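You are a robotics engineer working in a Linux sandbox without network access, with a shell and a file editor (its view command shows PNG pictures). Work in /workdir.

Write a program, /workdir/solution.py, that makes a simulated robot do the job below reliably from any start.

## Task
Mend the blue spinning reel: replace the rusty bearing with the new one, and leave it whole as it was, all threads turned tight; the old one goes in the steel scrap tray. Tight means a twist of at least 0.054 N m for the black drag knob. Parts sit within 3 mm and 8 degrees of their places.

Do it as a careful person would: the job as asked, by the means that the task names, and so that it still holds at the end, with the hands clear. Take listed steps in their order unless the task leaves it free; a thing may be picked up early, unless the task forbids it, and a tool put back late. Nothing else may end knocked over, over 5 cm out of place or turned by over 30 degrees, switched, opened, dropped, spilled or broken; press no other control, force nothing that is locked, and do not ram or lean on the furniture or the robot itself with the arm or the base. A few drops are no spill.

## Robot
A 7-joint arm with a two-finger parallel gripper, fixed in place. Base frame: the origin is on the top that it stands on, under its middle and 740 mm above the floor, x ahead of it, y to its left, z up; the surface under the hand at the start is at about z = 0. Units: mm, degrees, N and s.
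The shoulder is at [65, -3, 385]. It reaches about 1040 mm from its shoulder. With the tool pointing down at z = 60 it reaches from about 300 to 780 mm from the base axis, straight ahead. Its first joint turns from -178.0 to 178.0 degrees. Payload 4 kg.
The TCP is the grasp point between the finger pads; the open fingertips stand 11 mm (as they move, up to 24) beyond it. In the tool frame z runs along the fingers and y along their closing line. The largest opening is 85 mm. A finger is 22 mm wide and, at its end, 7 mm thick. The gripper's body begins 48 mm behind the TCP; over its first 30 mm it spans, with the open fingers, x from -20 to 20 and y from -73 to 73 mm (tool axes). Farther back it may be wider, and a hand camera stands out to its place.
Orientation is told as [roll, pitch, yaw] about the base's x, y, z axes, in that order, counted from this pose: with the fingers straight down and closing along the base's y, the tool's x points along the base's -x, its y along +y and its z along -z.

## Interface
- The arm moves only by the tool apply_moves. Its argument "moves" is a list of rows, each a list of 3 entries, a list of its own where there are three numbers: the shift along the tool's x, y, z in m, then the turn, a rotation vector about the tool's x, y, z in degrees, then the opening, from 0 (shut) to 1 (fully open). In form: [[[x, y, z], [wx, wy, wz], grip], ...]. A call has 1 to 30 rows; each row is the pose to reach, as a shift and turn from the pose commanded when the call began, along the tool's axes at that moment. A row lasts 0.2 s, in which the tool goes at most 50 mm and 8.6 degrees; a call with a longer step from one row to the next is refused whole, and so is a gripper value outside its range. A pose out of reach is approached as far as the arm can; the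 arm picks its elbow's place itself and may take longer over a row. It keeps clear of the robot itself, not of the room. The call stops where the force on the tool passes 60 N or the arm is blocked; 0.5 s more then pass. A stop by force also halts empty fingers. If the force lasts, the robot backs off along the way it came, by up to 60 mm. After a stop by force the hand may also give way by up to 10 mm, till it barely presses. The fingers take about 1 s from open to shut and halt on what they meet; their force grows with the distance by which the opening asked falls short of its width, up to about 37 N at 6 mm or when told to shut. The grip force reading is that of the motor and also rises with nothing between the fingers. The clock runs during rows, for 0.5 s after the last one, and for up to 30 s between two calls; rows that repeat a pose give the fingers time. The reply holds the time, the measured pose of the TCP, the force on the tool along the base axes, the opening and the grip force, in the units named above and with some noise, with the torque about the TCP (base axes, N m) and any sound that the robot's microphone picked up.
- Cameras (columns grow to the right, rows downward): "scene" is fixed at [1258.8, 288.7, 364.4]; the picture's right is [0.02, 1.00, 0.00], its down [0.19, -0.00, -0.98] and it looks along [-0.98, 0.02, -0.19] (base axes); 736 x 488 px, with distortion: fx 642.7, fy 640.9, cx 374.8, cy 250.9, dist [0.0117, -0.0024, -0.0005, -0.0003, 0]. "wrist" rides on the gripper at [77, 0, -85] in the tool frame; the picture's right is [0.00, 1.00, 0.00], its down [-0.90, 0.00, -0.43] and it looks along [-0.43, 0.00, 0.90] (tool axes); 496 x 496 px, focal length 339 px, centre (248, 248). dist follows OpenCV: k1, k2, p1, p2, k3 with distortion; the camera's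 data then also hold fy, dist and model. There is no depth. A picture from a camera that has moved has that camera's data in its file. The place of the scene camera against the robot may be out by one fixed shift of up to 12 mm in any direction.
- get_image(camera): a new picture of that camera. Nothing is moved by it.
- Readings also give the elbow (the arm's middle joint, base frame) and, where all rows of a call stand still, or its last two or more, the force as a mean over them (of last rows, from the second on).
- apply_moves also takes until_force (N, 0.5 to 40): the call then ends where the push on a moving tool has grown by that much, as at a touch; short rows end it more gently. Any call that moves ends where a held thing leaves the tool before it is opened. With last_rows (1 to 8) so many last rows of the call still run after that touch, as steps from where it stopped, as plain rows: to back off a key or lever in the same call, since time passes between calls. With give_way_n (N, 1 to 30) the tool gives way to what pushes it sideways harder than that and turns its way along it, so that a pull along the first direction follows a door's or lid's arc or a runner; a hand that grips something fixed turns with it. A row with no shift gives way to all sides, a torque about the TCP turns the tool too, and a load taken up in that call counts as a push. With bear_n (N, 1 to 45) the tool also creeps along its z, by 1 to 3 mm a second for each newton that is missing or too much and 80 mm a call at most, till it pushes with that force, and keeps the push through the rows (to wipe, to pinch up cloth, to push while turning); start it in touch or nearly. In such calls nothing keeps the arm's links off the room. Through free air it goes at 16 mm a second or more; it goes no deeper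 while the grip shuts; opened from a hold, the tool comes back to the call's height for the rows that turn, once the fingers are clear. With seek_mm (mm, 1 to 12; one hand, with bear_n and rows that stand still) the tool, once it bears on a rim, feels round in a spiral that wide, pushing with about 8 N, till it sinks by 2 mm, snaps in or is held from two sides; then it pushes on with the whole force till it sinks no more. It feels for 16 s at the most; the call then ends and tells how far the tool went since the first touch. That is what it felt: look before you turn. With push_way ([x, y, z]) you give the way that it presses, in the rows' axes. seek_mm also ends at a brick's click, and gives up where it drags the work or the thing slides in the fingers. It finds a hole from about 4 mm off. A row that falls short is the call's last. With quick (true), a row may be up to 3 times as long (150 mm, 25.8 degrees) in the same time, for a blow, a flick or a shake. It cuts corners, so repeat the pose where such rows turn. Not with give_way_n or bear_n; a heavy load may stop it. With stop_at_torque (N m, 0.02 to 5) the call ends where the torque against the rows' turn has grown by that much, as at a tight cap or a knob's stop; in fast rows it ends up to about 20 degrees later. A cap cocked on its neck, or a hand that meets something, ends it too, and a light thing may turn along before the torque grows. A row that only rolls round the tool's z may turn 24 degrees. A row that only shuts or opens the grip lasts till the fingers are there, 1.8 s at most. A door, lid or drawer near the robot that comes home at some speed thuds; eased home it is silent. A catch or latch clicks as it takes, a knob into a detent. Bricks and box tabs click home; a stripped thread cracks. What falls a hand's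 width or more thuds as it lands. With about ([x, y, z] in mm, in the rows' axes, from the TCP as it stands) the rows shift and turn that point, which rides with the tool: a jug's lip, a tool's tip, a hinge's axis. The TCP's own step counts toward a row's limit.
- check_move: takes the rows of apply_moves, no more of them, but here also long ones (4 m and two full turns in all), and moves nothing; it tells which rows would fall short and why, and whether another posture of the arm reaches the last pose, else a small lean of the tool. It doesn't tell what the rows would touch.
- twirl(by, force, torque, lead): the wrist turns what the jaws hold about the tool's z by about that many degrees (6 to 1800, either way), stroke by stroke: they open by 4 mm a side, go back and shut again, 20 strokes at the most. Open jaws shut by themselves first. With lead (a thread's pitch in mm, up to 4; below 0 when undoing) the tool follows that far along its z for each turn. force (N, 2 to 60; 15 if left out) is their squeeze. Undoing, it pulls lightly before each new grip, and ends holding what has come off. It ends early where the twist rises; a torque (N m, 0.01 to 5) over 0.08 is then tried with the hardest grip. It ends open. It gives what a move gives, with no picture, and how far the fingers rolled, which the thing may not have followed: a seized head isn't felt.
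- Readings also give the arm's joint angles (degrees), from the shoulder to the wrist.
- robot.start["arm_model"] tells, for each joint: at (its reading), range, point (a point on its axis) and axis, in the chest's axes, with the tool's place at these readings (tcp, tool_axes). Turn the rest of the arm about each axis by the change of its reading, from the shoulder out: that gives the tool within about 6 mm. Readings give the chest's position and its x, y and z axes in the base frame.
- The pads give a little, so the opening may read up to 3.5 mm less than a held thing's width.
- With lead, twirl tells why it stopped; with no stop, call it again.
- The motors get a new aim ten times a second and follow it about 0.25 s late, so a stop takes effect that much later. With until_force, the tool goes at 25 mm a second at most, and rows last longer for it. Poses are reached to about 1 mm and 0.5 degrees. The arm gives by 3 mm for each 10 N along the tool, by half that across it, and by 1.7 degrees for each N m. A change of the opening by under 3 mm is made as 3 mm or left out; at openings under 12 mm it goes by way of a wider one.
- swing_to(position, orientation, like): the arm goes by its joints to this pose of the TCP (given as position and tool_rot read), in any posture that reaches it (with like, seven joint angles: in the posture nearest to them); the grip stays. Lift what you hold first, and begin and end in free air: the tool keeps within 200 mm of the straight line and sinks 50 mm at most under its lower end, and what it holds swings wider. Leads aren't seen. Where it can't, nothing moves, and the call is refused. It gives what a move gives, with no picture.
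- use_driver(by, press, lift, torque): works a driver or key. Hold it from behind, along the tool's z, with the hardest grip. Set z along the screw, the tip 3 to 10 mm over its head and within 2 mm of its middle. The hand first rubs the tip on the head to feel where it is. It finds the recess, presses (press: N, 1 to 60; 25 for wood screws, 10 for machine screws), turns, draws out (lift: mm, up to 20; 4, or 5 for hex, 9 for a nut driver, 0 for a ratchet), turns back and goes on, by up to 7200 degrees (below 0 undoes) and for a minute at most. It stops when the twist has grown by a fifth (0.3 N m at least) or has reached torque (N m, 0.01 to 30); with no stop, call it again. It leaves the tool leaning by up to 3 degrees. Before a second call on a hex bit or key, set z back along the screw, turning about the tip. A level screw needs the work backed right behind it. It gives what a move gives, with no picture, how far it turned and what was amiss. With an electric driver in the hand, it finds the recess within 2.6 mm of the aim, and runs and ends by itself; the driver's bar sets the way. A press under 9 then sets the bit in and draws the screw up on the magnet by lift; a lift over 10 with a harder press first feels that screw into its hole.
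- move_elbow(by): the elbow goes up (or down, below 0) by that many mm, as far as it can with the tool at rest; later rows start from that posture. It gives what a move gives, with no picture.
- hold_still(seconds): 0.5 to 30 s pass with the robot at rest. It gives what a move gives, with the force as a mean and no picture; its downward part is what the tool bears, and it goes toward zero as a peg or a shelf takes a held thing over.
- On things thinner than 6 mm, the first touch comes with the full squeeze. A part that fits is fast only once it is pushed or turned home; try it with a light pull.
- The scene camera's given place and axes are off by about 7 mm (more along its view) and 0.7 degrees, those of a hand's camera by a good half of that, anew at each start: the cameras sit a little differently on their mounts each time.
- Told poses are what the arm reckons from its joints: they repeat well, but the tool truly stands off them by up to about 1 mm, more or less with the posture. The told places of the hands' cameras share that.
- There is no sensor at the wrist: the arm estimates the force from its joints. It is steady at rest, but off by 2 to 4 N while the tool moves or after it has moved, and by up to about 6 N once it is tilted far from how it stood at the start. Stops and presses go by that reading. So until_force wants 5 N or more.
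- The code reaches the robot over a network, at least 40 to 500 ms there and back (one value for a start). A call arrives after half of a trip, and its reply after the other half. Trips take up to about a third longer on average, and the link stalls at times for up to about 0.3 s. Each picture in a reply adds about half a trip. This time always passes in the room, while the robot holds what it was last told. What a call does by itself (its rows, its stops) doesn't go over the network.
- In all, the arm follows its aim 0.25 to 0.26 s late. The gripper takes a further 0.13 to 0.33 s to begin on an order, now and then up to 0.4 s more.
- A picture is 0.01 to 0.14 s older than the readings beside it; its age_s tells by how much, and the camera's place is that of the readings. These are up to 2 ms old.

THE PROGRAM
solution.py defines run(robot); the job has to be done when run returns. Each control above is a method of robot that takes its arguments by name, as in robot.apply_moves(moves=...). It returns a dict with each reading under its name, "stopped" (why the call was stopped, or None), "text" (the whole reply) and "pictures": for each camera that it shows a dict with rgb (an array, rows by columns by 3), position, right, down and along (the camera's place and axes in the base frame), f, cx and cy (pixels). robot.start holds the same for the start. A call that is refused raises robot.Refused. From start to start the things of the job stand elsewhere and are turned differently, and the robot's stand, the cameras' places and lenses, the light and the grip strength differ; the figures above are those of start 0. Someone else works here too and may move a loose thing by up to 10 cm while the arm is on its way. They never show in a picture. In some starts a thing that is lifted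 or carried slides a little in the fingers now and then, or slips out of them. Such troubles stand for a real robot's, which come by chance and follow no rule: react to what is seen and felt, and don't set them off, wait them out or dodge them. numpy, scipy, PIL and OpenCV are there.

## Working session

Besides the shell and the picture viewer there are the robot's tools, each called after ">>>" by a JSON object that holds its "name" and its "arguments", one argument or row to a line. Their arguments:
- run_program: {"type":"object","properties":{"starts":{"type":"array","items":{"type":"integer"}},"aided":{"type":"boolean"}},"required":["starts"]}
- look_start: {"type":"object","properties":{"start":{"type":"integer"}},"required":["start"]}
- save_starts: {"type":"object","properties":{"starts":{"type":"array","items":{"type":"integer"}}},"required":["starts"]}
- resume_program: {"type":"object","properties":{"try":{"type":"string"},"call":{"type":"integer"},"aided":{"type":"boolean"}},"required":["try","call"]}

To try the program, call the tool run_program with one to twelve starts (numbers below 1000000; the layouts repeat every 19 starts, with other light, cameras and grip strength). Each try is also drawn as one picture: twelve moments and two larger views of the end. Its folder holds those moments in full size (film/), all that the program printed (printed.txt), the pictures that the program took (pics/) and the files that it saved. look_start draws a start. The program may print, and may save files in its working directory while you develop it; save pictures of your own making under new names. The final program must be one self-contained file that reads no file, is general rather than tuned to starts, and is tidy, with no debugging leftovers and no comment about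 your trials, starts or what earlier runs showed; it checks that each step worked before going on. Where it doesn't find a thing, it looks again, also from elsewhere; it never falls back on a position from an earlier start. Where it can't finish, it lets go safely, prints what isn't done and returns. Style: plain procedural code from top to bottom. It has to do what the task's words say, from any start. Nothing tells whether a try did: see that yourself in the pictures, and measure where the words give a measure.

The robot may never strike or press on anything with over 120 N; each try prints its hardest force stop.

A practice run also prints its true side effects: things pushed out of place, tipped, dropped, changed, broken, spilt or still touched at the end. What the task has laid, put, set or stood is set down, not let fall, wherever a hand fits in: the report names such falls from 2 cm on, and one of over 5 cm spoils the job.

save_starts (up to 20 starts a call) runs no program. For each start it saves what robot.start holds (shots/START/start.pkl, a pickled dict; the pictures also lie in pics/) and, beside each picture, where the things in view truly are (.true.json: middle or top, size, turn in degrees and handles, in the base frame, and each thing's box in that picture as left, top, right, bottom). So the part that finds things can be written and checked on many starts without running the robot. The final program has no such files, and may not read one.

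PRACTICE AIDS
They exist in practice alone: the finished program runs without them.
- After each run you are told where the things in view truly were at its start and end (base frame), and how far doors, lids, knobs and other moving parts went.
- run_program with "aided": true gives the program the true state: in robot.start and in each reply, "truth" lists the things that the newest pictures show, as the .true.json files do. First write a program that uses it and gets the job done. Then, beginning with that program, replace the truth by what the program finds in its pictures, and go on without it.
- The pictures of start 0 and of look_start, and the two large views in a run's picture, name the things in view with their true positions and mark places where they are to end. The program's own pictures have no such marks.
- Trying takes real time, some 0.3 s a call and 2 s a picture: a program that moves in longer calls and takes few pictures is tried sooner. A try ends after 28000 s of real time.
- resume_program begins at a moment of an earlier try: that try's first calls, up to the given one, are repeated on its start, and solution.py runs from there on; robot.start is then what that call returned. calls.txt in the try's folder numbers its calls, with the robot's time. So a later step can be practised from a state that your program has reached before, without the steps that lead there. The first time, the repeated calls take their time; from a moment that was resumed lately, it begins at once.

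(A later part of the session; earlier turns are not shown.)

>>> {"name": "run_program", "arguments": {
  "starts": [524,525,526,527,528,529,530,531,532,533,534,538]
}}

```text
start 524: the program ran to its end; ended at 643 s after 405 calls; force stops 0; side effects: none; picture: runs/059_start524/film.png
truly, at the start (base frame, mm): new bearing middle [772.0, 112.0, 18.0], turned 79.0 degrees; spool with green line middle [619.0, 103.0, 148.0], turned 45.0 degrees; black drag knob middle [619.0, 103.0, 177.0], turned 45.0 degrees; scrap top [701.0, 203.0, 18.0], turned -9.0 degrees
truly, at the end (base frame, mm): spool with green line middle [619.0, 104.0, 148.0], turned 45.0 degrees; black drag knob middle [619.0, 103.0, 177.0], turned 47.0 degrees; rusty bearing middle [697.0, 203.0, 22.0], turned 165.0 degrees; scrap top [701.0, 203.0, 18.0], turned -9.0 degrees; blue spinning reel middle [581.0, 93.0, 94.0], turned 45.0 degrees; reel service board middle [622.0, 85.0, 7.0], turned 45.0 degrees; spinning reel leaflet middle [441.0, 296.0, 133.0], turned 42.0 degrees; steel scrap tray middle [701.0, 203.0, 24.0], turned -9.0 degrees
the spool slipped out of the fingers; trying again
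The drag knob is tight: it stays 3.0 degrees behind the hand's turn, and the twist reads 0.46 N m.
The reel is mended.

start 525: the program ran to its end; ended at 548 s after 328 calls; force stops 0; side effects: none; picture: runs/059_start525/film.png
truly, at the start (base frame, mm): new bearing middle [613.0, 285.0, 18.0], turned 117.0 degrees; spool with green line middle [548.0, 173.0, 148.0], turned 45.0 degrees; black drag knob middle [548.0, 173.0, 177.0], turned 45.0 degrees; scrap top [758.0, 167.0, 15.0], turned 60.0 degrees; blue spinning reel middle [510.0, 164.0, 94.0], turned 45.0 degrees
truly, at the end (base frame, mm): spool with green line middle [549.0, 173.0, 148.0], turned 45.0 degrees; black drag knob middle [549.0, 173.0, 177.0], turned 47.0 degrees; rusty bearing middle [759.0, 167.0, 20.0], turned 45.0 degrees; scrap top [759.0, 166.0, 15.0], turned 59.0 degrees; blue spinning reel middle [511.0, 164.0, 94.0], turned 45.0 degrees; reel service board middle [552.0, 155.0, 7.0], turned 45.0 degrees; spinning reel leaflet middle [410.0, 399.0, 133.0], turned 54.0 degrees; steel scrap tray middle [760.0, 165.0, 21.0], turned 59.0 degrees
The drag knob is tight: it stays 3.5 degrees behind the hand's turn, and the twist reads 1.11 N m.
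The reel is mended.

start 526: the program ran to its end; ended at 605 s after 376 calls; force stops 0; side effects: none; picture: runs/059_start526/film.png
truly, at the start (base frame, mm): new bearing middle [370.0, 514.0, 11.0], turned 155.0 degrees; spool with green line middle [490.0, 365.0, 148.0], turned 180.0 degrees; black drag knob middle [490.0, 365.0, 177.0], turned 180.0 degrees; scrap top [361.0, 384.0, 18.0], turned 5.0 degrees
truly, at the end (base frame, mm): spool with green line middle [491.0, 365.0, 148.0], turned 179.0 degrees; black drag knob middle [490.0, 365.0, 177.0], turned 1.0 degrees; rusty bearing middle [362.0, 383.0, 22.0], turned -135.0 degrees; scrap top [361.0, 384.0, 18.0], turned 5.0 degrees; blue spinning reel middle [524.0, 345.0, 94.0], turned -180.0 degrees; steel scrap tray middle [361.0, 384.0, 24.0], turned 5.0 degrees; reel service board middle [500.0, 380.0, 7.0], turned 180.0 degrees; spinning reel leaflet middle [544.0, 104.0, 133.0], turned -179.0 degrees
The drag knob is tight: it stays 2.4 degrees behind the hand's turn, and the twist reads 0.65 N m.
The reel is mended.

start 527: the program ran to its end; ended at 635 s after 335 calls; force stops 0; side effects: none; picture: runs/059_start527/film.png
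truly, at the start (base frame, mm): new bearing middle [705.0, 108.0, 18.0], turned 114.0 degrees; spool with green line middle [548.0, 32.0, 148.0], turned 45.0 degrees; black drag knob middle [548.0, 32.0, 177.0], turned 45.0 degrees; scrap top [640.0, 152.0, 18.0], turned 45.0 degrees; blue spinning reel middle [510.0, 22.0, 94.0], turned 45.0 degrees; spinning reel leaflet middle [378.0, 195.0, 133.0], turned 45.0 degrees; reel service board middle [552.0, 14.0, 7.0], turned 45.0 degrees
truly, at the end (base frame, mm): spool with green line middle [549.0, 33.0, 148.0], turned 45.0 degrees; black drag knob middle [548.0, 33.0, 177.0], turned 47.0 degrees; rusty bearing middle [639.0, 156.0, 22.0], turned 45.0 degrees; scrap top [640.0, 153.0, 18.0], turned 45.0 degrees; blue spinning reel middle [510.0, 23.0, 94.0], turned 45.0 degrees; reel service board middle [552.0, 15.0, 7.0], turned 45.0 degrees; spinning reel leaflet middle [378.0, 195.0, 133.0], turned 45.0 degrees; steel scrap tray middle [640.0, 153.0, 24.0], turned 45.0 degrees
The drag knob is tight: it stays 3.4 degrees behind the hand's turn, and the twist reads 0.67 N m.
The reel is mended.

start 528: the program ran to its end; ended at 620 s after 365 calls; force stops 0; side effects: none; picture: runs/059_start528/film.png
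truly, at the start (base frame, mm): new bearing middle [686.0, 115.0, 18.0], turned 18.0 degrees; spool with green line middle [583.0, 138.0, 148.0], turned 45.0 degrees; black drag knob middle [583.0, 138.0, 177.0], turned 45.0 degrees; scrap top [698.0, 240.0, 18.0], turned 64.0 degrees; blue spinning reel middle [545.0, 128.0, 94.0], turned 45.0 degrees; spinning reel leaflet middle [434.0, 357.0, 133.0], turned 46.0 degrees; reel service board middle [587.0, 120.0, 7.0], turned 45.0 degrees; steel scrap tray middle [698.0, 240.0, 24.0], turned 64.0 degrees
truly, at the end (base frame, mm): spool with green line middle [584.0, 138.0, 148.0], turned 45.0 degrees; black drag knob middle [584.0, 138.0, 177.0], turned 47.0 degrees; rusty bearing middle [698.0, 242.0, 22.0], turned 60.0 degrees; scrap top [698.0, 240.0, 18.0], turned 64.0 degrees; blue spinning reel middle [546.0, 128.0, 94.0], turned 45.0 degrees; reel service board middle [587.0, 120.0, 7.0], turned 45.0 degrees; spinning reel leaflet middle [434.0, 357.0, 133.0], turned 46.0 degrees; steel scrap tray middle [698.0, 240.0, 24.0], turned 64.0 degrees
The drag knob is tight: it stays 2.9 degrees behind the hand's turn, and the twist reads 0.76 N m.
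The reel is mended.

start 529: the program ran to its end; ended at 576 s after 351 calls; force stops 0; side effects: none; picture: runs/059_start529/film.png
truly, at the start (base frame, mm): new bearing middle [384.0, 361.0, 18.0], turned -19.0 degrees; spool with green line middle [490.0, 365.0, 148.0], turned 180.0 degrees; black drag knob middle [490.0, 365.0, 177.0], turned 180.0 degrees; scrap top [283.0, 478.0, 18.0], turned -27.0 degrees; spinning reel leaflet middle [517.0, 89.0, 133.0], turned 178.0 degrees; blue spinning reel middle [524.0, 345.0, 94.0], turned 180.0 degrees; reel service board middle [500.0, 380.0, 7.0], turned 180.0 degrees
truly, at the end (base frame, mm): spool with green line middle [490.0, 367.0, 148.0], turned -180.0 degrees; black drag knob middle [490.0, 366.0, 177.0], turned 0.0 degrees; rusty bearing middle [288.0, 487.0, 22.0], turned 150.0 degrees; scrap top [283.0, 479.0, 18.0], turned -27.0 degrees; blue spinning reel middle [524.0, 346.0, 94.0], turned 180.0 degrees; reel service board middle [500.0, 381.0, 7.0], turned 180.0 degrees; steel scrap tray middle [283.0, 479.0, 24.0], turned -27.0 degrees; spinning reel leaflet middle [517.0, 89.0, 133.0], turned 178.0 degrees
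The drag knob is tight: it stays 2.3 degrees behind the hand's turn, and the twist reads 0.94 N m.
The reel is mended.

start 530: the program ran to its end; ended at 696 s after 393 calls; force stops 0; side effects: none; picture: runs/059_start530/film.png
truly, at the start (base frame, mm): new bearing middle [695.0, 230.0, 4.0], turned 16.0 degrees; spool with green line middle [477.0, 244.0, 148.0], turned 45.0 degrees; black drag knob middle [477.0, 244.0, 177.0], turned 45.0 degrees; scrap top [569.0, 364.0, 18.0], turned 45.0 degrees; blue spinning reel middle [439.0, 234.0, 94.0], turned 45.0 degrees; reel service board middle [481.0, 226.0, 7.0], turned 45.0 degrees; steel scrap tray middle [569.0, 364.0, 24.0], turned 45.0 degrees
truly, at the end (base frame, mm): spool with green line middle [476.0, 244.0, 148.0], turned 45.0 degrees; black drag knob middle [477.0, 244.0, 177.0], turned 46.0 degrees; rusty bearing middle [568.0, 366.0, 22.0], turned 45.0 degrees; scrap top [569.0, 364.0, 18.0], turned 45.0 degrees; blue spinning reel middle [438.0, 235.0, 94.0], turned 45.0 degrees; reel service board middle [480.0, 226.0, 7.0], turned 45.0 degrees; spinning reel leaflet middle [311.0, 466.0, 133.0], turned 42.0 degrees; steel scrap tray middle [569.0, 364.0, 24.0], turned 45.0 degrees
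the click gear slipped out of the fingers; trying again
The drag knob is tight: it stays 3.1 degrees behind the hand's turn, and the twist reads 0.76 N m.
The reel is mended.

start 531: the program ran to its end; ended at 653 s after 356 calls; force stops 0; side effects: none; picture: runs/059_start531/film.png
truly, at the start (base frame, mm): new bearing middle [364.0, 534.0, 4.0], turned -161.0 degrees; spool with green line middle [490.0, 365.0, 148.0], turned 180.0 degrees; black drag knob middle [490.0, 365.0, 177.0], turned 180.0 degrees; scrap top [448.0, 506.0, 18.0], turned -168.0 degrees
truly, at the end (base frame, mm): spool with green line middle [490.0, 365.0, 148.0], turned 180.0 degrees; black drag knob middle [490.0, 364.0, 177.0], turned 2.0 degrees; rusty bearing middle [448.0, 513.0, 21.0], turned -166.0 degrees; scrap top [448.0, 509.0, 17.0], turned -168.0 degrees; blue spinning reel middle [524.0, 344.0, 94.0], turned -180.0 degrees; reel service board middle [500.0, 380.0, 7.0], turned 180.0 degrees; steel scrap tray middle [448.0, 510.0, 23.0], turned -168.0 degrees; spinning reel leaflet middle [581.0, 84.0, 133.0], turned 173.0 degrees
The drag knob is tight: it stays 3.4 degrees behind the hand's turn, and the twist reads 0.70 N m.
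The reel is mended.

start 532: the program ran to its end; ended at 529 s after 323 calls; force stops 0; side effects: none; picture: runs/059_start532/film.png
truly, at the start (base frame, mm): new bearing middle [489.0, 397.0, 18.0], turned 172.0 degrees; spool with green line middle [407.0, 315.0, 148.0], turned 45.0 degrees; black drag knob middle [407.0, 315.0, 177.0], turned 45.0 degrees; scrap top [573.0, 435.0, 18.0], turned -73.0 degrees; blue spinning reel middle [368.0, 305.0, 94.0], turned 45.0 degrees; spinning reel leaflet middle [137.0, 423.0, 133.0], turned 40.0 degrees; reel service board middle [410.0, 297.0, 7.0], turned 45.0 degrees; steel scrap tray middle [573.0, 435.0, 24.0], turned -73.0 degrees
truly, at the end (base frame, mm): spool with green line middle [406.0, 316.0, 148.0], turned 45.0 degrees; black drag knob middle [407.0, 315.0, 177.0], turned 44.0 degrees; rusty bearing middle [571.0, 436.0, 22.0], turned 105.0 degrees; scrap top [574.0, 435.0, 18.0], turned -73.0 degrees; blue spinning reel middle [369.0, 306.0, 94.0], turned 45.0 degrees; reel service board middle [410.0, 297.0, 7.0], turned 45.0 degrees; spinning reel leaflet middle [137.0, 423.0, 133.0], turned 40.0 degrees; steel scrap tray middle [574.0, 435.0, 24.0], turned -73.0 degrees
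The drag knob is tight: it stays 4.2 degrees behind the hand's turn, and the twist reads 0.72 N m.
The reel is mended.

start 533: the program ran to its end; ended at 618 s after 327 calls; force stops 0; side effects: none; picture: runs/059_start533/film.png
truly, at the start (base frame, mm): new bearing middle [407.0, 503.0, 18.0], turned -129.0 degrees; spool with green line middle [490.0, 365.0, 148.0], turned 180.0 degrees; black drag knob middle [490.0, 365.0, 177.0], turned 180.0 degrees; scrap top [283.0, 433.0, 18.0], turned -73.0 degrees; steel scrap tray middle [283.0, 433.0, 24.0], turned -73.0 degrees
truly, at the end (base frame, mm): spool with green line middle [491.0, 365.0, 148.0], turned -180.0 degrees; black drag knob middle [491.0, 365.0, 177.0], turned 1.0 degrees; rusty bearing middle [295.0, 433.0, 22.0], turned 105.0 degrees; scrap top [284.0, 433.0, 18.0], turned -73.0 degrees; blue spinning reel middle [525.0, 345.0, 94.0], turned 180.0 degrees; reel service board middle [501.0, 380.0, 7.0], turned 180.0 degrees; steel scrap tray middle [284.0, 433.0, 24.0], turned -73.0 degrees; spinning reel leaflet middle [428.0, 97.0, 133.0], turned -177.0 degrees
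The drag knob is tight: it stays 3.5 degrees behind the hand's turn, and the twist reads 0.87 N m.
The reel is mended.

start 534: the program ran to its end; ended at 577 s after 341 calls; force stops 0; side effects: none; picture: runs/059_start534/film.png
truly, at the start (base frame, mm): new bearing middle [658.0, 9.0, 18.0], turned -121.0 degrees; spool with green line middle [619.0, 103.0, 148.0], turned 45.0 degrees; black drag knob middle [619.0, 103.0, 177.0], turned 45.0 degrees; scrap top [713.0, 190.0, 18.0], turned 55.0 degrees; spinning reel leaflet middle [361.0, 213.0, 133.0], turned 50.0 degrees
truly, at the end (base frame, mm): spool with green line middle [619.0, 104.0, 148.0], turned 45.0 degrees; black drag knob middle [619.0, 103.0, 177.0], turned 47.0 degrees; rusty bearing middle [713.0, 192.0, 22.0], turned 90.0 degrees; scrap top [713.0, 190.0, 18.0], turned 55.0 degrees; blue spinning reel middle [581.0, 94.0, 94.0], turned 45.0 degrees; reel service board middle [623.0, 86.0, 7.0], turned 45.0 degrees; spinning reel leaflet middle [361.0, 213.0, 133.0], turned 50.0 degrees; steel scrap tray middle [713.0, 190.0, 24.0], turned 55.0 degrees
The drag knob is tight: it stays 4.0 degrees behind the hand's turn, and the twist reads 0.89 N m.
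The reel is mended.

start 538: the program ran to its end; ended at 626 s after 355 calls; force stops 0; side effects: none; picture: runs/059_start538/film.png
truly, at the start (base frame, mm): new bearing middle [619.0, 327.0, 18.0], turned 10.0 degrees; spool with green line middle [477.0, 244.0, 148.0], turned 45.0 degrees; black drag knob middle [477.0, 244.0, 177.0], turned 45.0 degrees; scrap top [711.0, 288.0, 18.0], turned -79.0 degrees
truly, at the end (base frame, mm): spool with green line middle [476.0, 245.0, 148.0], turned 45.0 degrees; black drag knob middle [477.0, 244.0, 177.0], turned 47.0 degrees; rusty bearing middle [706.0, 291.0, 22.0], turned 90.0 degrees; scrap top [710.0, 288.0, 18.0], turned -79.0 degrees; blue spinning reel middle [439.0, 235.0, 94.0], turned 45.0 degrees; reel service board middle [480.0, 227.0, 7.0], turned 45.0 degrees; spinning reel leaflet middle [329.0, 476.0, 133.0], turned 56.0 degrees; steel scrap tray middle [710.0, 288.0, 24.0], turned -79.0 degrees
The drag knob is tight: it stays 3.0 degrees behind the hand's turn, and the twist reads 0.68 N m.
The reel is mended.
```

```bash
cd /workdir && python3 verify.py 059 524:619,103,701,203 525:549,173,760,165 526:490,365,361,384 527:548,33,640,153 528:584,138,698,240 529:490,366,283,479 530:477,244,569,364 531:490,365,448,510 532:407,315,574,435 533:491,365,284,433 534:619,103,713,190 538:477,244,710,288 && cmp solution.py final_v059.py && echo same
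```

```text
same
```

View /workdir/m.png

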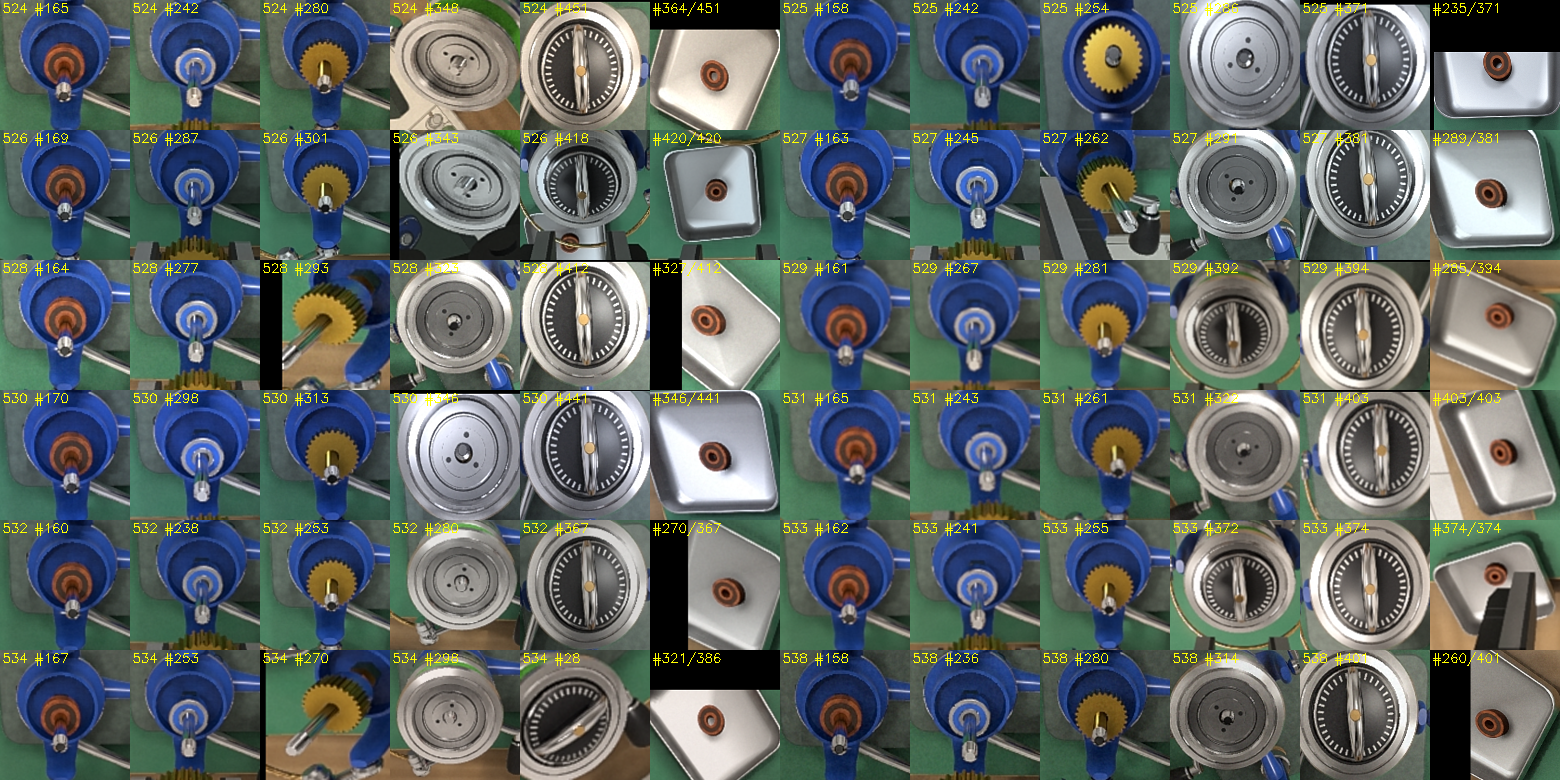

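>>> {"name": "run_program", "arguments": {
  "starts": [535,536,537,539,540,541,542,602,7013,12345,88001,654321]
}}

```text
start 535: the program ran to its end; ended at 496 s after 280 calls; force stops 0; side effects: none; picture: runs/060_start535/film.png
truly, at the start (base frame, mm): new bearing middle [808.0, 165.0, 18.0], turned 43.0 degrees; spool with green line middle [619.0, 103.0, 148.0], turned 45.0 degrees; black drag knob middle [619.0, 103.0, 177.0], turned 45.0 degrees; scrap top [768.0, 41.0, 16.0], turned -141.0 degrees; spinning reel leaflet middle [502.0, 345.0, 133.0], turned 47.0 degrees
truly, at the end (base frame, mm): new bearing middle [618.0, 103.0, 133.0], turned -1.0 degrees; brass click gear middle [604.0, 59.0, 36.0], turned 39.0 degrees; spool with green line middle [710.0, 186.0, 38.0], turned 90.0 degrees; black drag knob middle [658.0, -5.0, 22.0], turned 55.0 degrees; rusty bearing middle [767.0, 41.0, 20.0], turned 46.0 degrees; scrap top [768.0, 40.0, 15.0], turned -141.0 degrees; blue spinning reel middle [581.0, 93.0, 94.0], turned 45.0 degrees; reel service board middle [622.0, 85.0, 7.0], turned 45.0 degrees; steel scrap tray middle [770.0, 39.0, 21.0], turned -141.0 degrees; spinning reel leaflet middle [502.0, 345.0, 133.0], turned 47.0 degrees
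the click gear slipped out of the fingers; trying again
there is no room to grip the click gear; trying again
there is no room to grip the click gear; trying again
there is no room to grip the click gear; trying again
there is no room to grip the click gear; trying again
there is no room to grip the click gear; trying again
there is no room to grip the click gear; trying again
there is no room to grip the click gear; trying again
Could not fit the click gear: too many attempts failed.
Not done: fit the click gear; fit the spool; screw the drag knob tight.

start 536: the program ran to its end; ended at 763 s after 429 calls; force stops 0; side effects: none; picture: runs/060_start536/film.png
truly, at the start (base frame, mm): new bearing middle [687.0, 63.0, 18.0], turned -144.0 degrees; spool with green line middle [548.0, 103.0, 148.0], turned 45.0 degrees; black drag knob middle [548.0, 103.0, 177.0], turned 45.0 degrees; scrap top [672.0, 229.0, 18.0], turned -136.0 degrees; spinning reel leaflet middle [421.0, 348.0, 133.0], turned 55.0 degrees; blue spinning reel middle [510.0, 93.0, 94.0], turned 45.0 degrees; steel scrap tray middle [672.0, 229.0, 24.0], turned -136.0 degrees; reel service board middle [552.0, 85.0, 7.0], turned 45.0 degrees
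truly, at the end (base frame, mm): spool with green line middle [548.0, 103.0, 148.0], turned 45.0 degrees; black drag knob middle [548.0, 103.0, 177.0], turned 48.0 degrees; rusty bearing middle [673.0, 232.0, 22.0], turned 45.0 degrees; scrap top [672.0, 229.0, 18.0], turned -136.0 degrees; blue spinning reel middle [510.0, 93.0, 94.0], turned 45.0 degrees; reel service board middle [551.0, 85.0, 7.0], turned 45.0 degrees; spinning reel leaflet middle [421.0, 348.0, 133.0], turned 55.0 degrees; steel scrap tray middle [672.0, 229.0, 24.0], turned -136.0 degrees
the new bearing slipped out of the fingers; trying again
the click gear slipped out of the fingers; trying again
the click gear slipped out of the fingers; trying again
The drag knob is tight: it stays 3.5 degrees behind the hand's turn, and the twist reads 1.13 N m.
The reel is mended.

start 537: the program ran to its end; ended at 558 s after 333 calls; force stops 0; side effects: none; picture: runs/060_start537/film.png
truly, at the start (base frame, mm): new bearing middle [706.0, -288.0, 18.0], turned -119.0 degrees; spool with green line middle [510.0, -165.0, 148.0], turned 0.0 degrees; black drag knob middle [510.0, -165.0, 177.0], turned 0.0 degrees; scrap top [660.0, -145.0, 18.0], turned 0.0 degrees
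truly, at the end (base frame, mm): spool with green line middle [511.0, -166.0, 148.0], turned 0.0 degrees; black drag knob middle [511.0, -166.0, 177.0], turned 2.0 degrees; rusty bearing middle [661.0, -144.0, 22.0], turned 0.0 degrees; scrap top [661.0, -146.0, 18.0], turned 0.0 degrees; blue spinning reel middle [477.0, -146.0, 94.0], turned 0.0 degrees; reel service board middle [501.0, -181.0, 7.0], turned 0.0 degrees; spinning reel leaflet middle [469.0, 116.0, 133.0], turned -4.0 degrees; steel scrap tray middle [661.0, -146.0, 24.0], turned 0.0 degrees
the drag knob slipped out of the fingers; trying again
The drag knob is tight: it stays 3.0 degrees behind the hand's turn, and the twist reads 0.63 N m.
The reel is mended.

start 539: the program ran to its end; ended at 593 s after 344 calls; force stops 0; side effects: none; picture: runs/060_start539/film.png
truly, at the start (base frame, mm): new bearing middle [759.0, 75.0, 18.0], turned 105.0 degrees; spool with green line middle [619.0, 103.0, 148.0], turned 45.0 degrees; black drag knob middle [619.0, 103.0, 177.0], turned 45.0 degrees; scrap top [711.0, 206.0, 18.0], turned -178.0 degrees; blue spinning reel middle [580.0, 93.0, 94.0], turned 45.0 degrees; reel service board middle [622.0, 85.0, 7.0], turned 45.0 degrees; spinning reel leaflet middle [431.0, 310.0, 133.0], turned 37.0 degrees; steel scrap tray middle [711.0, 206.0, 24.0], turned -178.0 degrees
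truly, at the end (base frame, mm): spool with green line middle [620.0, 103.0, 148.0], turned 45.0 degrees; black drag knob middle [620.0, 104.0, 177.0], turned 48.0 degrees; rusty bearing middle [710.0, 208.0, 22.0], turned 17.0 degrees; scrap top [712.0, 206.0, 18.0], turned -178.0 degrees; blue spinning reel middle [582.0, 94.0, 94.0], turned 45.0 degrees; reel service board middle [623.0, 86.0, 7.0], turned 45.0 degrees; spinning reel leaflet middle [431.0, 310.0, 133.0], turned 37.0 degrees; steel scrap tray middle [712.0, 206.0, 24.0], turned -178.0 degrees
The drag knob is tight: it stays 2.6 degrees behind the hand's turn, and the twist reads 1.10 N m.
The reel is mended.

start 540: the program ran to its end; ended at 569 s after 333 calls; force stops 0; side effects: none; picture: runs/060_start540/film.png
truly, at the start (base frame, mm): new bearing middle [287.0, 424.0, 18.0], turned -35.0 degrees; spool with green line middle [490.0, 365.0, 148.0], turned 180.0 degrees; black drag knob middle [490.0, 365.0, 177.0], turned -180.0 degrees; scrap top [340.0, 345.0, 18.0], turned -180.0 degrees; spinning reel leaflet middle [409.0, 125.0, 133.0], turned -175.0 degrees; blue spinning reel middle [524.0, 345.0, 94.0], turned -180.0 degrees
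truly, at the end (base frame, mm): spool with green line middle [490.0, 364.0, 148.0], turned 180.0 degrees; black drag knob middle [490.0, 365.0, 177.0], turned 2.0 degrees; rusty bearing middle [339.0, 343.0, 22.0], turned 180.0 degrees; scrap top [340.0, 345.0, 18.0], turned 180.0 degrees; blue spinning reel middle [524.0, 345.0, 94.0], turned 180.0 degrees; steel scrap tray middle [340.0, 345.0, 24.0], turned 180.0 degrees; reel service board middle [500.0, 380.0, 7.0], turned 180.0 degrees; spinning reel leaflet middle [409.0, 125.0, 133.0], turned -175.0 degrees
The drag knob is tight: it stays 3.0 degrees behind the hand's turn, and the twist reads 0.57 N m.
The reel is mended.

start 541: the program ran to its end; ended at 692 s after 430 calls; force stops 0; side effects: none; picture: runs/060_start541/film.png
truly, at the start (base frame, mm): new bearing middle [650.0, 80.0, 18.0], turned -85.0 degrees; spool with green line middle [583.0, 138.0, 148.0], turned 45.0 degrees; black drag knob middle [583.0, 138.0, 177.0], turned 45.0 degrees; scrap top [801.0, 219.0, 18.0], turned 146.0 degrees; blue spinning reel middle [545.0, 128.0, 94.0], turned 45.0 degrees; reel service board middle [587.0, 120.0, 7.0], turned 45.0 degrees; spinning reel leaflet middle [342.0, 290.0, 133.0], turned 40.0 degrees
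truly, at the end (base frame, mm): spool with green line middle [584.0, 139.0, 148.0], turned 44.0 degrees; black drag knob middle [584.0, 139.0, 177.0], turned 48.0 degrees; scrap top [803.0, 221.0, 17.0], turned 145.0 degrees; blue spinning reel middle [545.0, 129.0, 94.0], turned 45.0 degrees; reel service board middle [587.0, 121.0, 7.0], turned 45.0 degrees; spinning reel leaflet middle [342.0, 290.0, 133.0], turned 40.0 degrees; steel scrap tray middle [804.0, 222.0, 23.0], turned 145.0 degrees
the new bearing is no longer where it was; trying again
The drag knob is tight: it stays 2.8 degrees behind the hand's turn, and the twist reads 0.80 N m.
The reel is mended.

start 542: the program ran to its end; ended at 644 s after 336 calls; force stops 0; side effects: none; picture: runs/060_start542/film.png
truly, at the start (base frame, mm): new bearing middle [303.0, 473.0, 18.0], turned -126.0 degrees; spool with green line middle [490.0, 365.0, 148.0], turned 180.0 degrees; black drag knob middle [490.0, 365.0, 177.0], turned 180.0 degrees; scrap top [355.0, 342.0, 18.0], turned 163.0 degrees; steel scrap tray middle [355.0, 342.0, 24.0], turned 163.0 degrees; blue spinning reel middle [524.0, 345.0, 94.0], turned 180.0 degrees; spinning reel leaflet middle [488.0, 109.0, 133.0], turned -173.0 degrees; reel service board middle [500.0, 380.0, 7.0], turned 180.0 degrees
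truly, at the end (base frame, mm): spool with green line middle [490.0, 364.0, 148.0], turned 180.0 degrees; black drag knob middle [489.0, 365.0, 177.0], turned 0.0 degrees; rusty bearing middle [355.0, 340.0, 22.0], turned 150.0 degrees; scrap top [354.0, 342.0, 18.0], turned 163.0 degrees; blue spinning reel middle [523.0, 345.0, 94.0], turned -180.0 degrees; steel scrap tray middle [354.0, 342.0, 24.0], turned 163.0 degrees; reel service board middle [499.0, 380.0, 7.0], turned 180.0 degrees; spinning reel leaflet middle [488.0, 109.0, 133.0], turned -173.0 degrees
The drag knob is tight: it stays 2.4 degrees behind the hand's turn, and the twist reads 1.04 N m.
The reel is mended.

start 602: the program ran to its end; ended at 771 s after 410 calls; force stops 0; side effects: none; picture: runs/060_start602/film.png
truly, at the start (base frame, mm): new bearing middle [370.0, 514.0, 11.0], turned 155.0 degrees; spool with green line middle [490.0, 365.0, 148.0], turned 180.0 degrees; black drag knob middle [490.0, 365.0, 177.0], turned 180.0 degrees; scrap top [361.0, 384.0, 18.0], turned 5.0 degrees; steel scrap tray middle [361.0, 384.0, 24.0], turned 5.0 degrees; blue spinning reel middle [524.0, 345.0, 94.0], turned -180.0 degrees; spinning reel leaflet middle [544.0, 104.0, 133.0], turned -179.0 degrees; reel service board middle [500.0, 380.0, 7.0], turned -180.0 degrees
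truly, at the end (base frame, mm): spool with green line middle [491.0, 364.0, 148.0], turned 179.0 degrees; black drag knob middle [491.0, 365.0, 177.0], turned 0.0 degrees; rusty bearing middle [362.0, 384.0, 22.0], turned -150.0 degrees; scrap top [362.0, 384.0, 18.0], turned 5.0 degrees; blue spinning reel middle [524.0, 344.0, 94.0], turned 180.0 degrees; steel scrap tray middle [362.0, 384.0, 24.0], turned 5.0 degrees; reel service board middle [501.0, 380.0, 7.0], turned -180.0 degrees; spinning reel leaflet middle [544.0, 104.0, 133.0], turned -179.0 degrees
The drag knob is tight: it stays 3.3 degrees behind the hand's turn, and the twist reads 0.45 N m.
The reel is mended.

start 7013: the program ran to its end; ended at 660 s after 339 calls; force stops 0; side effects: none; picture: runs/060_start7013/film.png
truly, at the start (base frame, mm): new bearing middle [658.0, 9.0, 18.0], turned -121.0 degrees; spool with green line middle [619.0, 103.0, 148.0], turned 45.0 degrees; black drag knob middle [619.0, 103.0, 177.0], turned 45.0 degrees; scrap top [713.0, 190.0, 18.0], turned 55.0 degrees
truly, at the end (base frame, mm): spool with green line middle [618.0, 101.0, 148.0], turned 45.0 degrees; black drag knob middle [619.0, 102.0, 177.0], turned 47.0 degrees; rusty bearing middle [710.0, 188.0, 22.0], turned 90.0 degrees; scrap top [713.0, 189.0, 18.0], turned 55.0 degrees; blue spinning reel middle [580.0, 92.0, 94.0], turned 45.0 degrees; reel service board middle [622.0, 84.0, 7.0], turned 45.0 degrees; spinning reel leaflet middle [361.0, 213.0, 133.0], turned 50.0 degrees; steel scrap tray middle [713.0, 189.0, 24.0], turned 55.0 degrees
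The drag knob is tight: it stays 3.2 degrees behind the hand's turn, and the twist reads 0.81 N m.
The reel is mended.

start 12345: the program ran to its end; ended at 611 s after 336 calls; force stops 0; side effects: none; picture: runs/060_start12345/film.png
truly, at the start (base frame, mm): new bearing middle [705.0, 108.0, 18.0], turned 114.0 degrees; spool with green line middle [548.0, 32.0, 148.0], turned 45.0 degrees; black drag knob middle [548.0, 32.0, 177.0], turned 45.0 degrees; scrap top [640.0, 152.0, 18.0], turned 45.0 degrees; spinning reel leaflet middle [378.0, 195.0, 133.0], turned 45.0 degrees; blue spinning reel middle [510.0, 22.0, 94.0], turned 45.0 degrees
truly, at the end (base frame, mm): spool with green line middle [548.0, 33.0, 148.0], turned 46.0 degrees; black drag knob middle [547.0, 33.0, 177.0], turned 46.0 degrees; rusty bearing middle [638.0, 152.0, 22.0], turned 45.0 degrees; scrap top [640.0, 153.0, 18.0], turned 45.0 degrees; blue spinning reel middle [509.0, 23.0, 94.0], turned 45.0 degrees; reel service board middle [551.0, 15.0, 7.0], turned 45.0 degrees; spinning reel leaflet middle [378.0, 195.0, 133.0], turned 45.0 degrees; steel scrap tray middle [640.0, 153.0, 24.0], turned 45.0 degrees
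The drag knob is tight: it stays 3.8 degrees behind the hand's turn, and the twist reads 0.55 N m.
The reel is mended.

start 88001: the program ran to its end; ended at 631 s after 367 calls; force stops 0; side effects: none; picture: runs/060_start88001/film.png
truly, at the start (base frame, mm): new bearing middle [613.0, 285.0, 18.0], turned 117.0 degrees; spool with green line middle [548.0, 173.0, 148.0], turned 45.0 degrees; black drag knob middle [548.0, 173.0, 177.0], turned 45.0 degrees; scrap top [758.0, 167.0, 15.0], turned 60.0 degrees; spinning reel leaflet middle [410.0, 399.0, 133.0], turned 54.0 degrees; blue spinning reel middle [510.0, 164.0, 94.0], turned 45.0 degrees; reel service board middle [552.0, 156.0, 7.0], turned 45.0 degrees
truly, at the end (base frame, mm): spool with green line middle [549.0, 174.0, 148.0], turned 46.0 degrees; black drag knob middle [549.0, 174.0, 177.0], turned 48.0 degrees; rusty bearing middle [758.0, 166.0, 20.0], turned 43.0 degrees; scrap top [759.0, 166.0, 15.0], turned 59.0 degrees; blue spinning reel middle [511.0, 164.0, 94.0], turned 45.0 degrees; reel service board middle [552.0, 156.0, 7.0], turned 45.0 degrees; spinning reel leaflet middle [410.0, 399.0, 133.0], turned 54.0 degrees; steel scrap tray middle [760.0, 165.0, 21.0], turned 59.0 degrees
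the spool is no longer where it was; trying again
The drag knob is tight: it stays 2.8 degrees behind the hand's turn, and the twist reads 0.74 N m.
The reel is mended.

start 654321: the program ran to its end; ended at 749 s after 470 calls; force stops 0; side effects: none; picture: runs/060_start654321/film.png
truly, at the start (base frame, mm): new bearing middle [364.0, 534.0, 4.0], turned -161.0 degrees; spool with green line middle [490.0, 365.0, 148.0], turned 180.0 degrees; black drag knob middle [490.0, 365.0, 177.0], turned 180.0 degrees; scrap top [448.0, 506.0, 18.0], turned -168.0 degrees
truly, at the end (base frame, mm): spool with green line middle [490.0, 365.0, 148.0], turned 180.0 degrees; black drag knob middle [490.0, 365.0, 177.0], turned 1.0 degrees; rusty bearing middle [449.0, 537.0, 14.0], turned -164.0 degrees; scrap top [448.0, 509.0, 17.0], turned -169.0 degrees; blue spinning reel middle [524.0, 345.0, 94.0], turned 180.0 degrees; reel service board middle [500.0, 380.0, 7.0], turned 180.0 degrees; steel scrap tray middle [448.0, 511.0, 23.0], turned -169.0 degrees; spinning reel leaflet middle [581.0, 84.0, 133.0], turned 173.0 degrees
the spool is no longer where it was; trying again
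the spool does not come to rest on its seat; trying again
The drag knob is tight: it stays 2.6 degrees behind the hand's turn, and the twist reads 0.53 N m.
The reel is mended.
```

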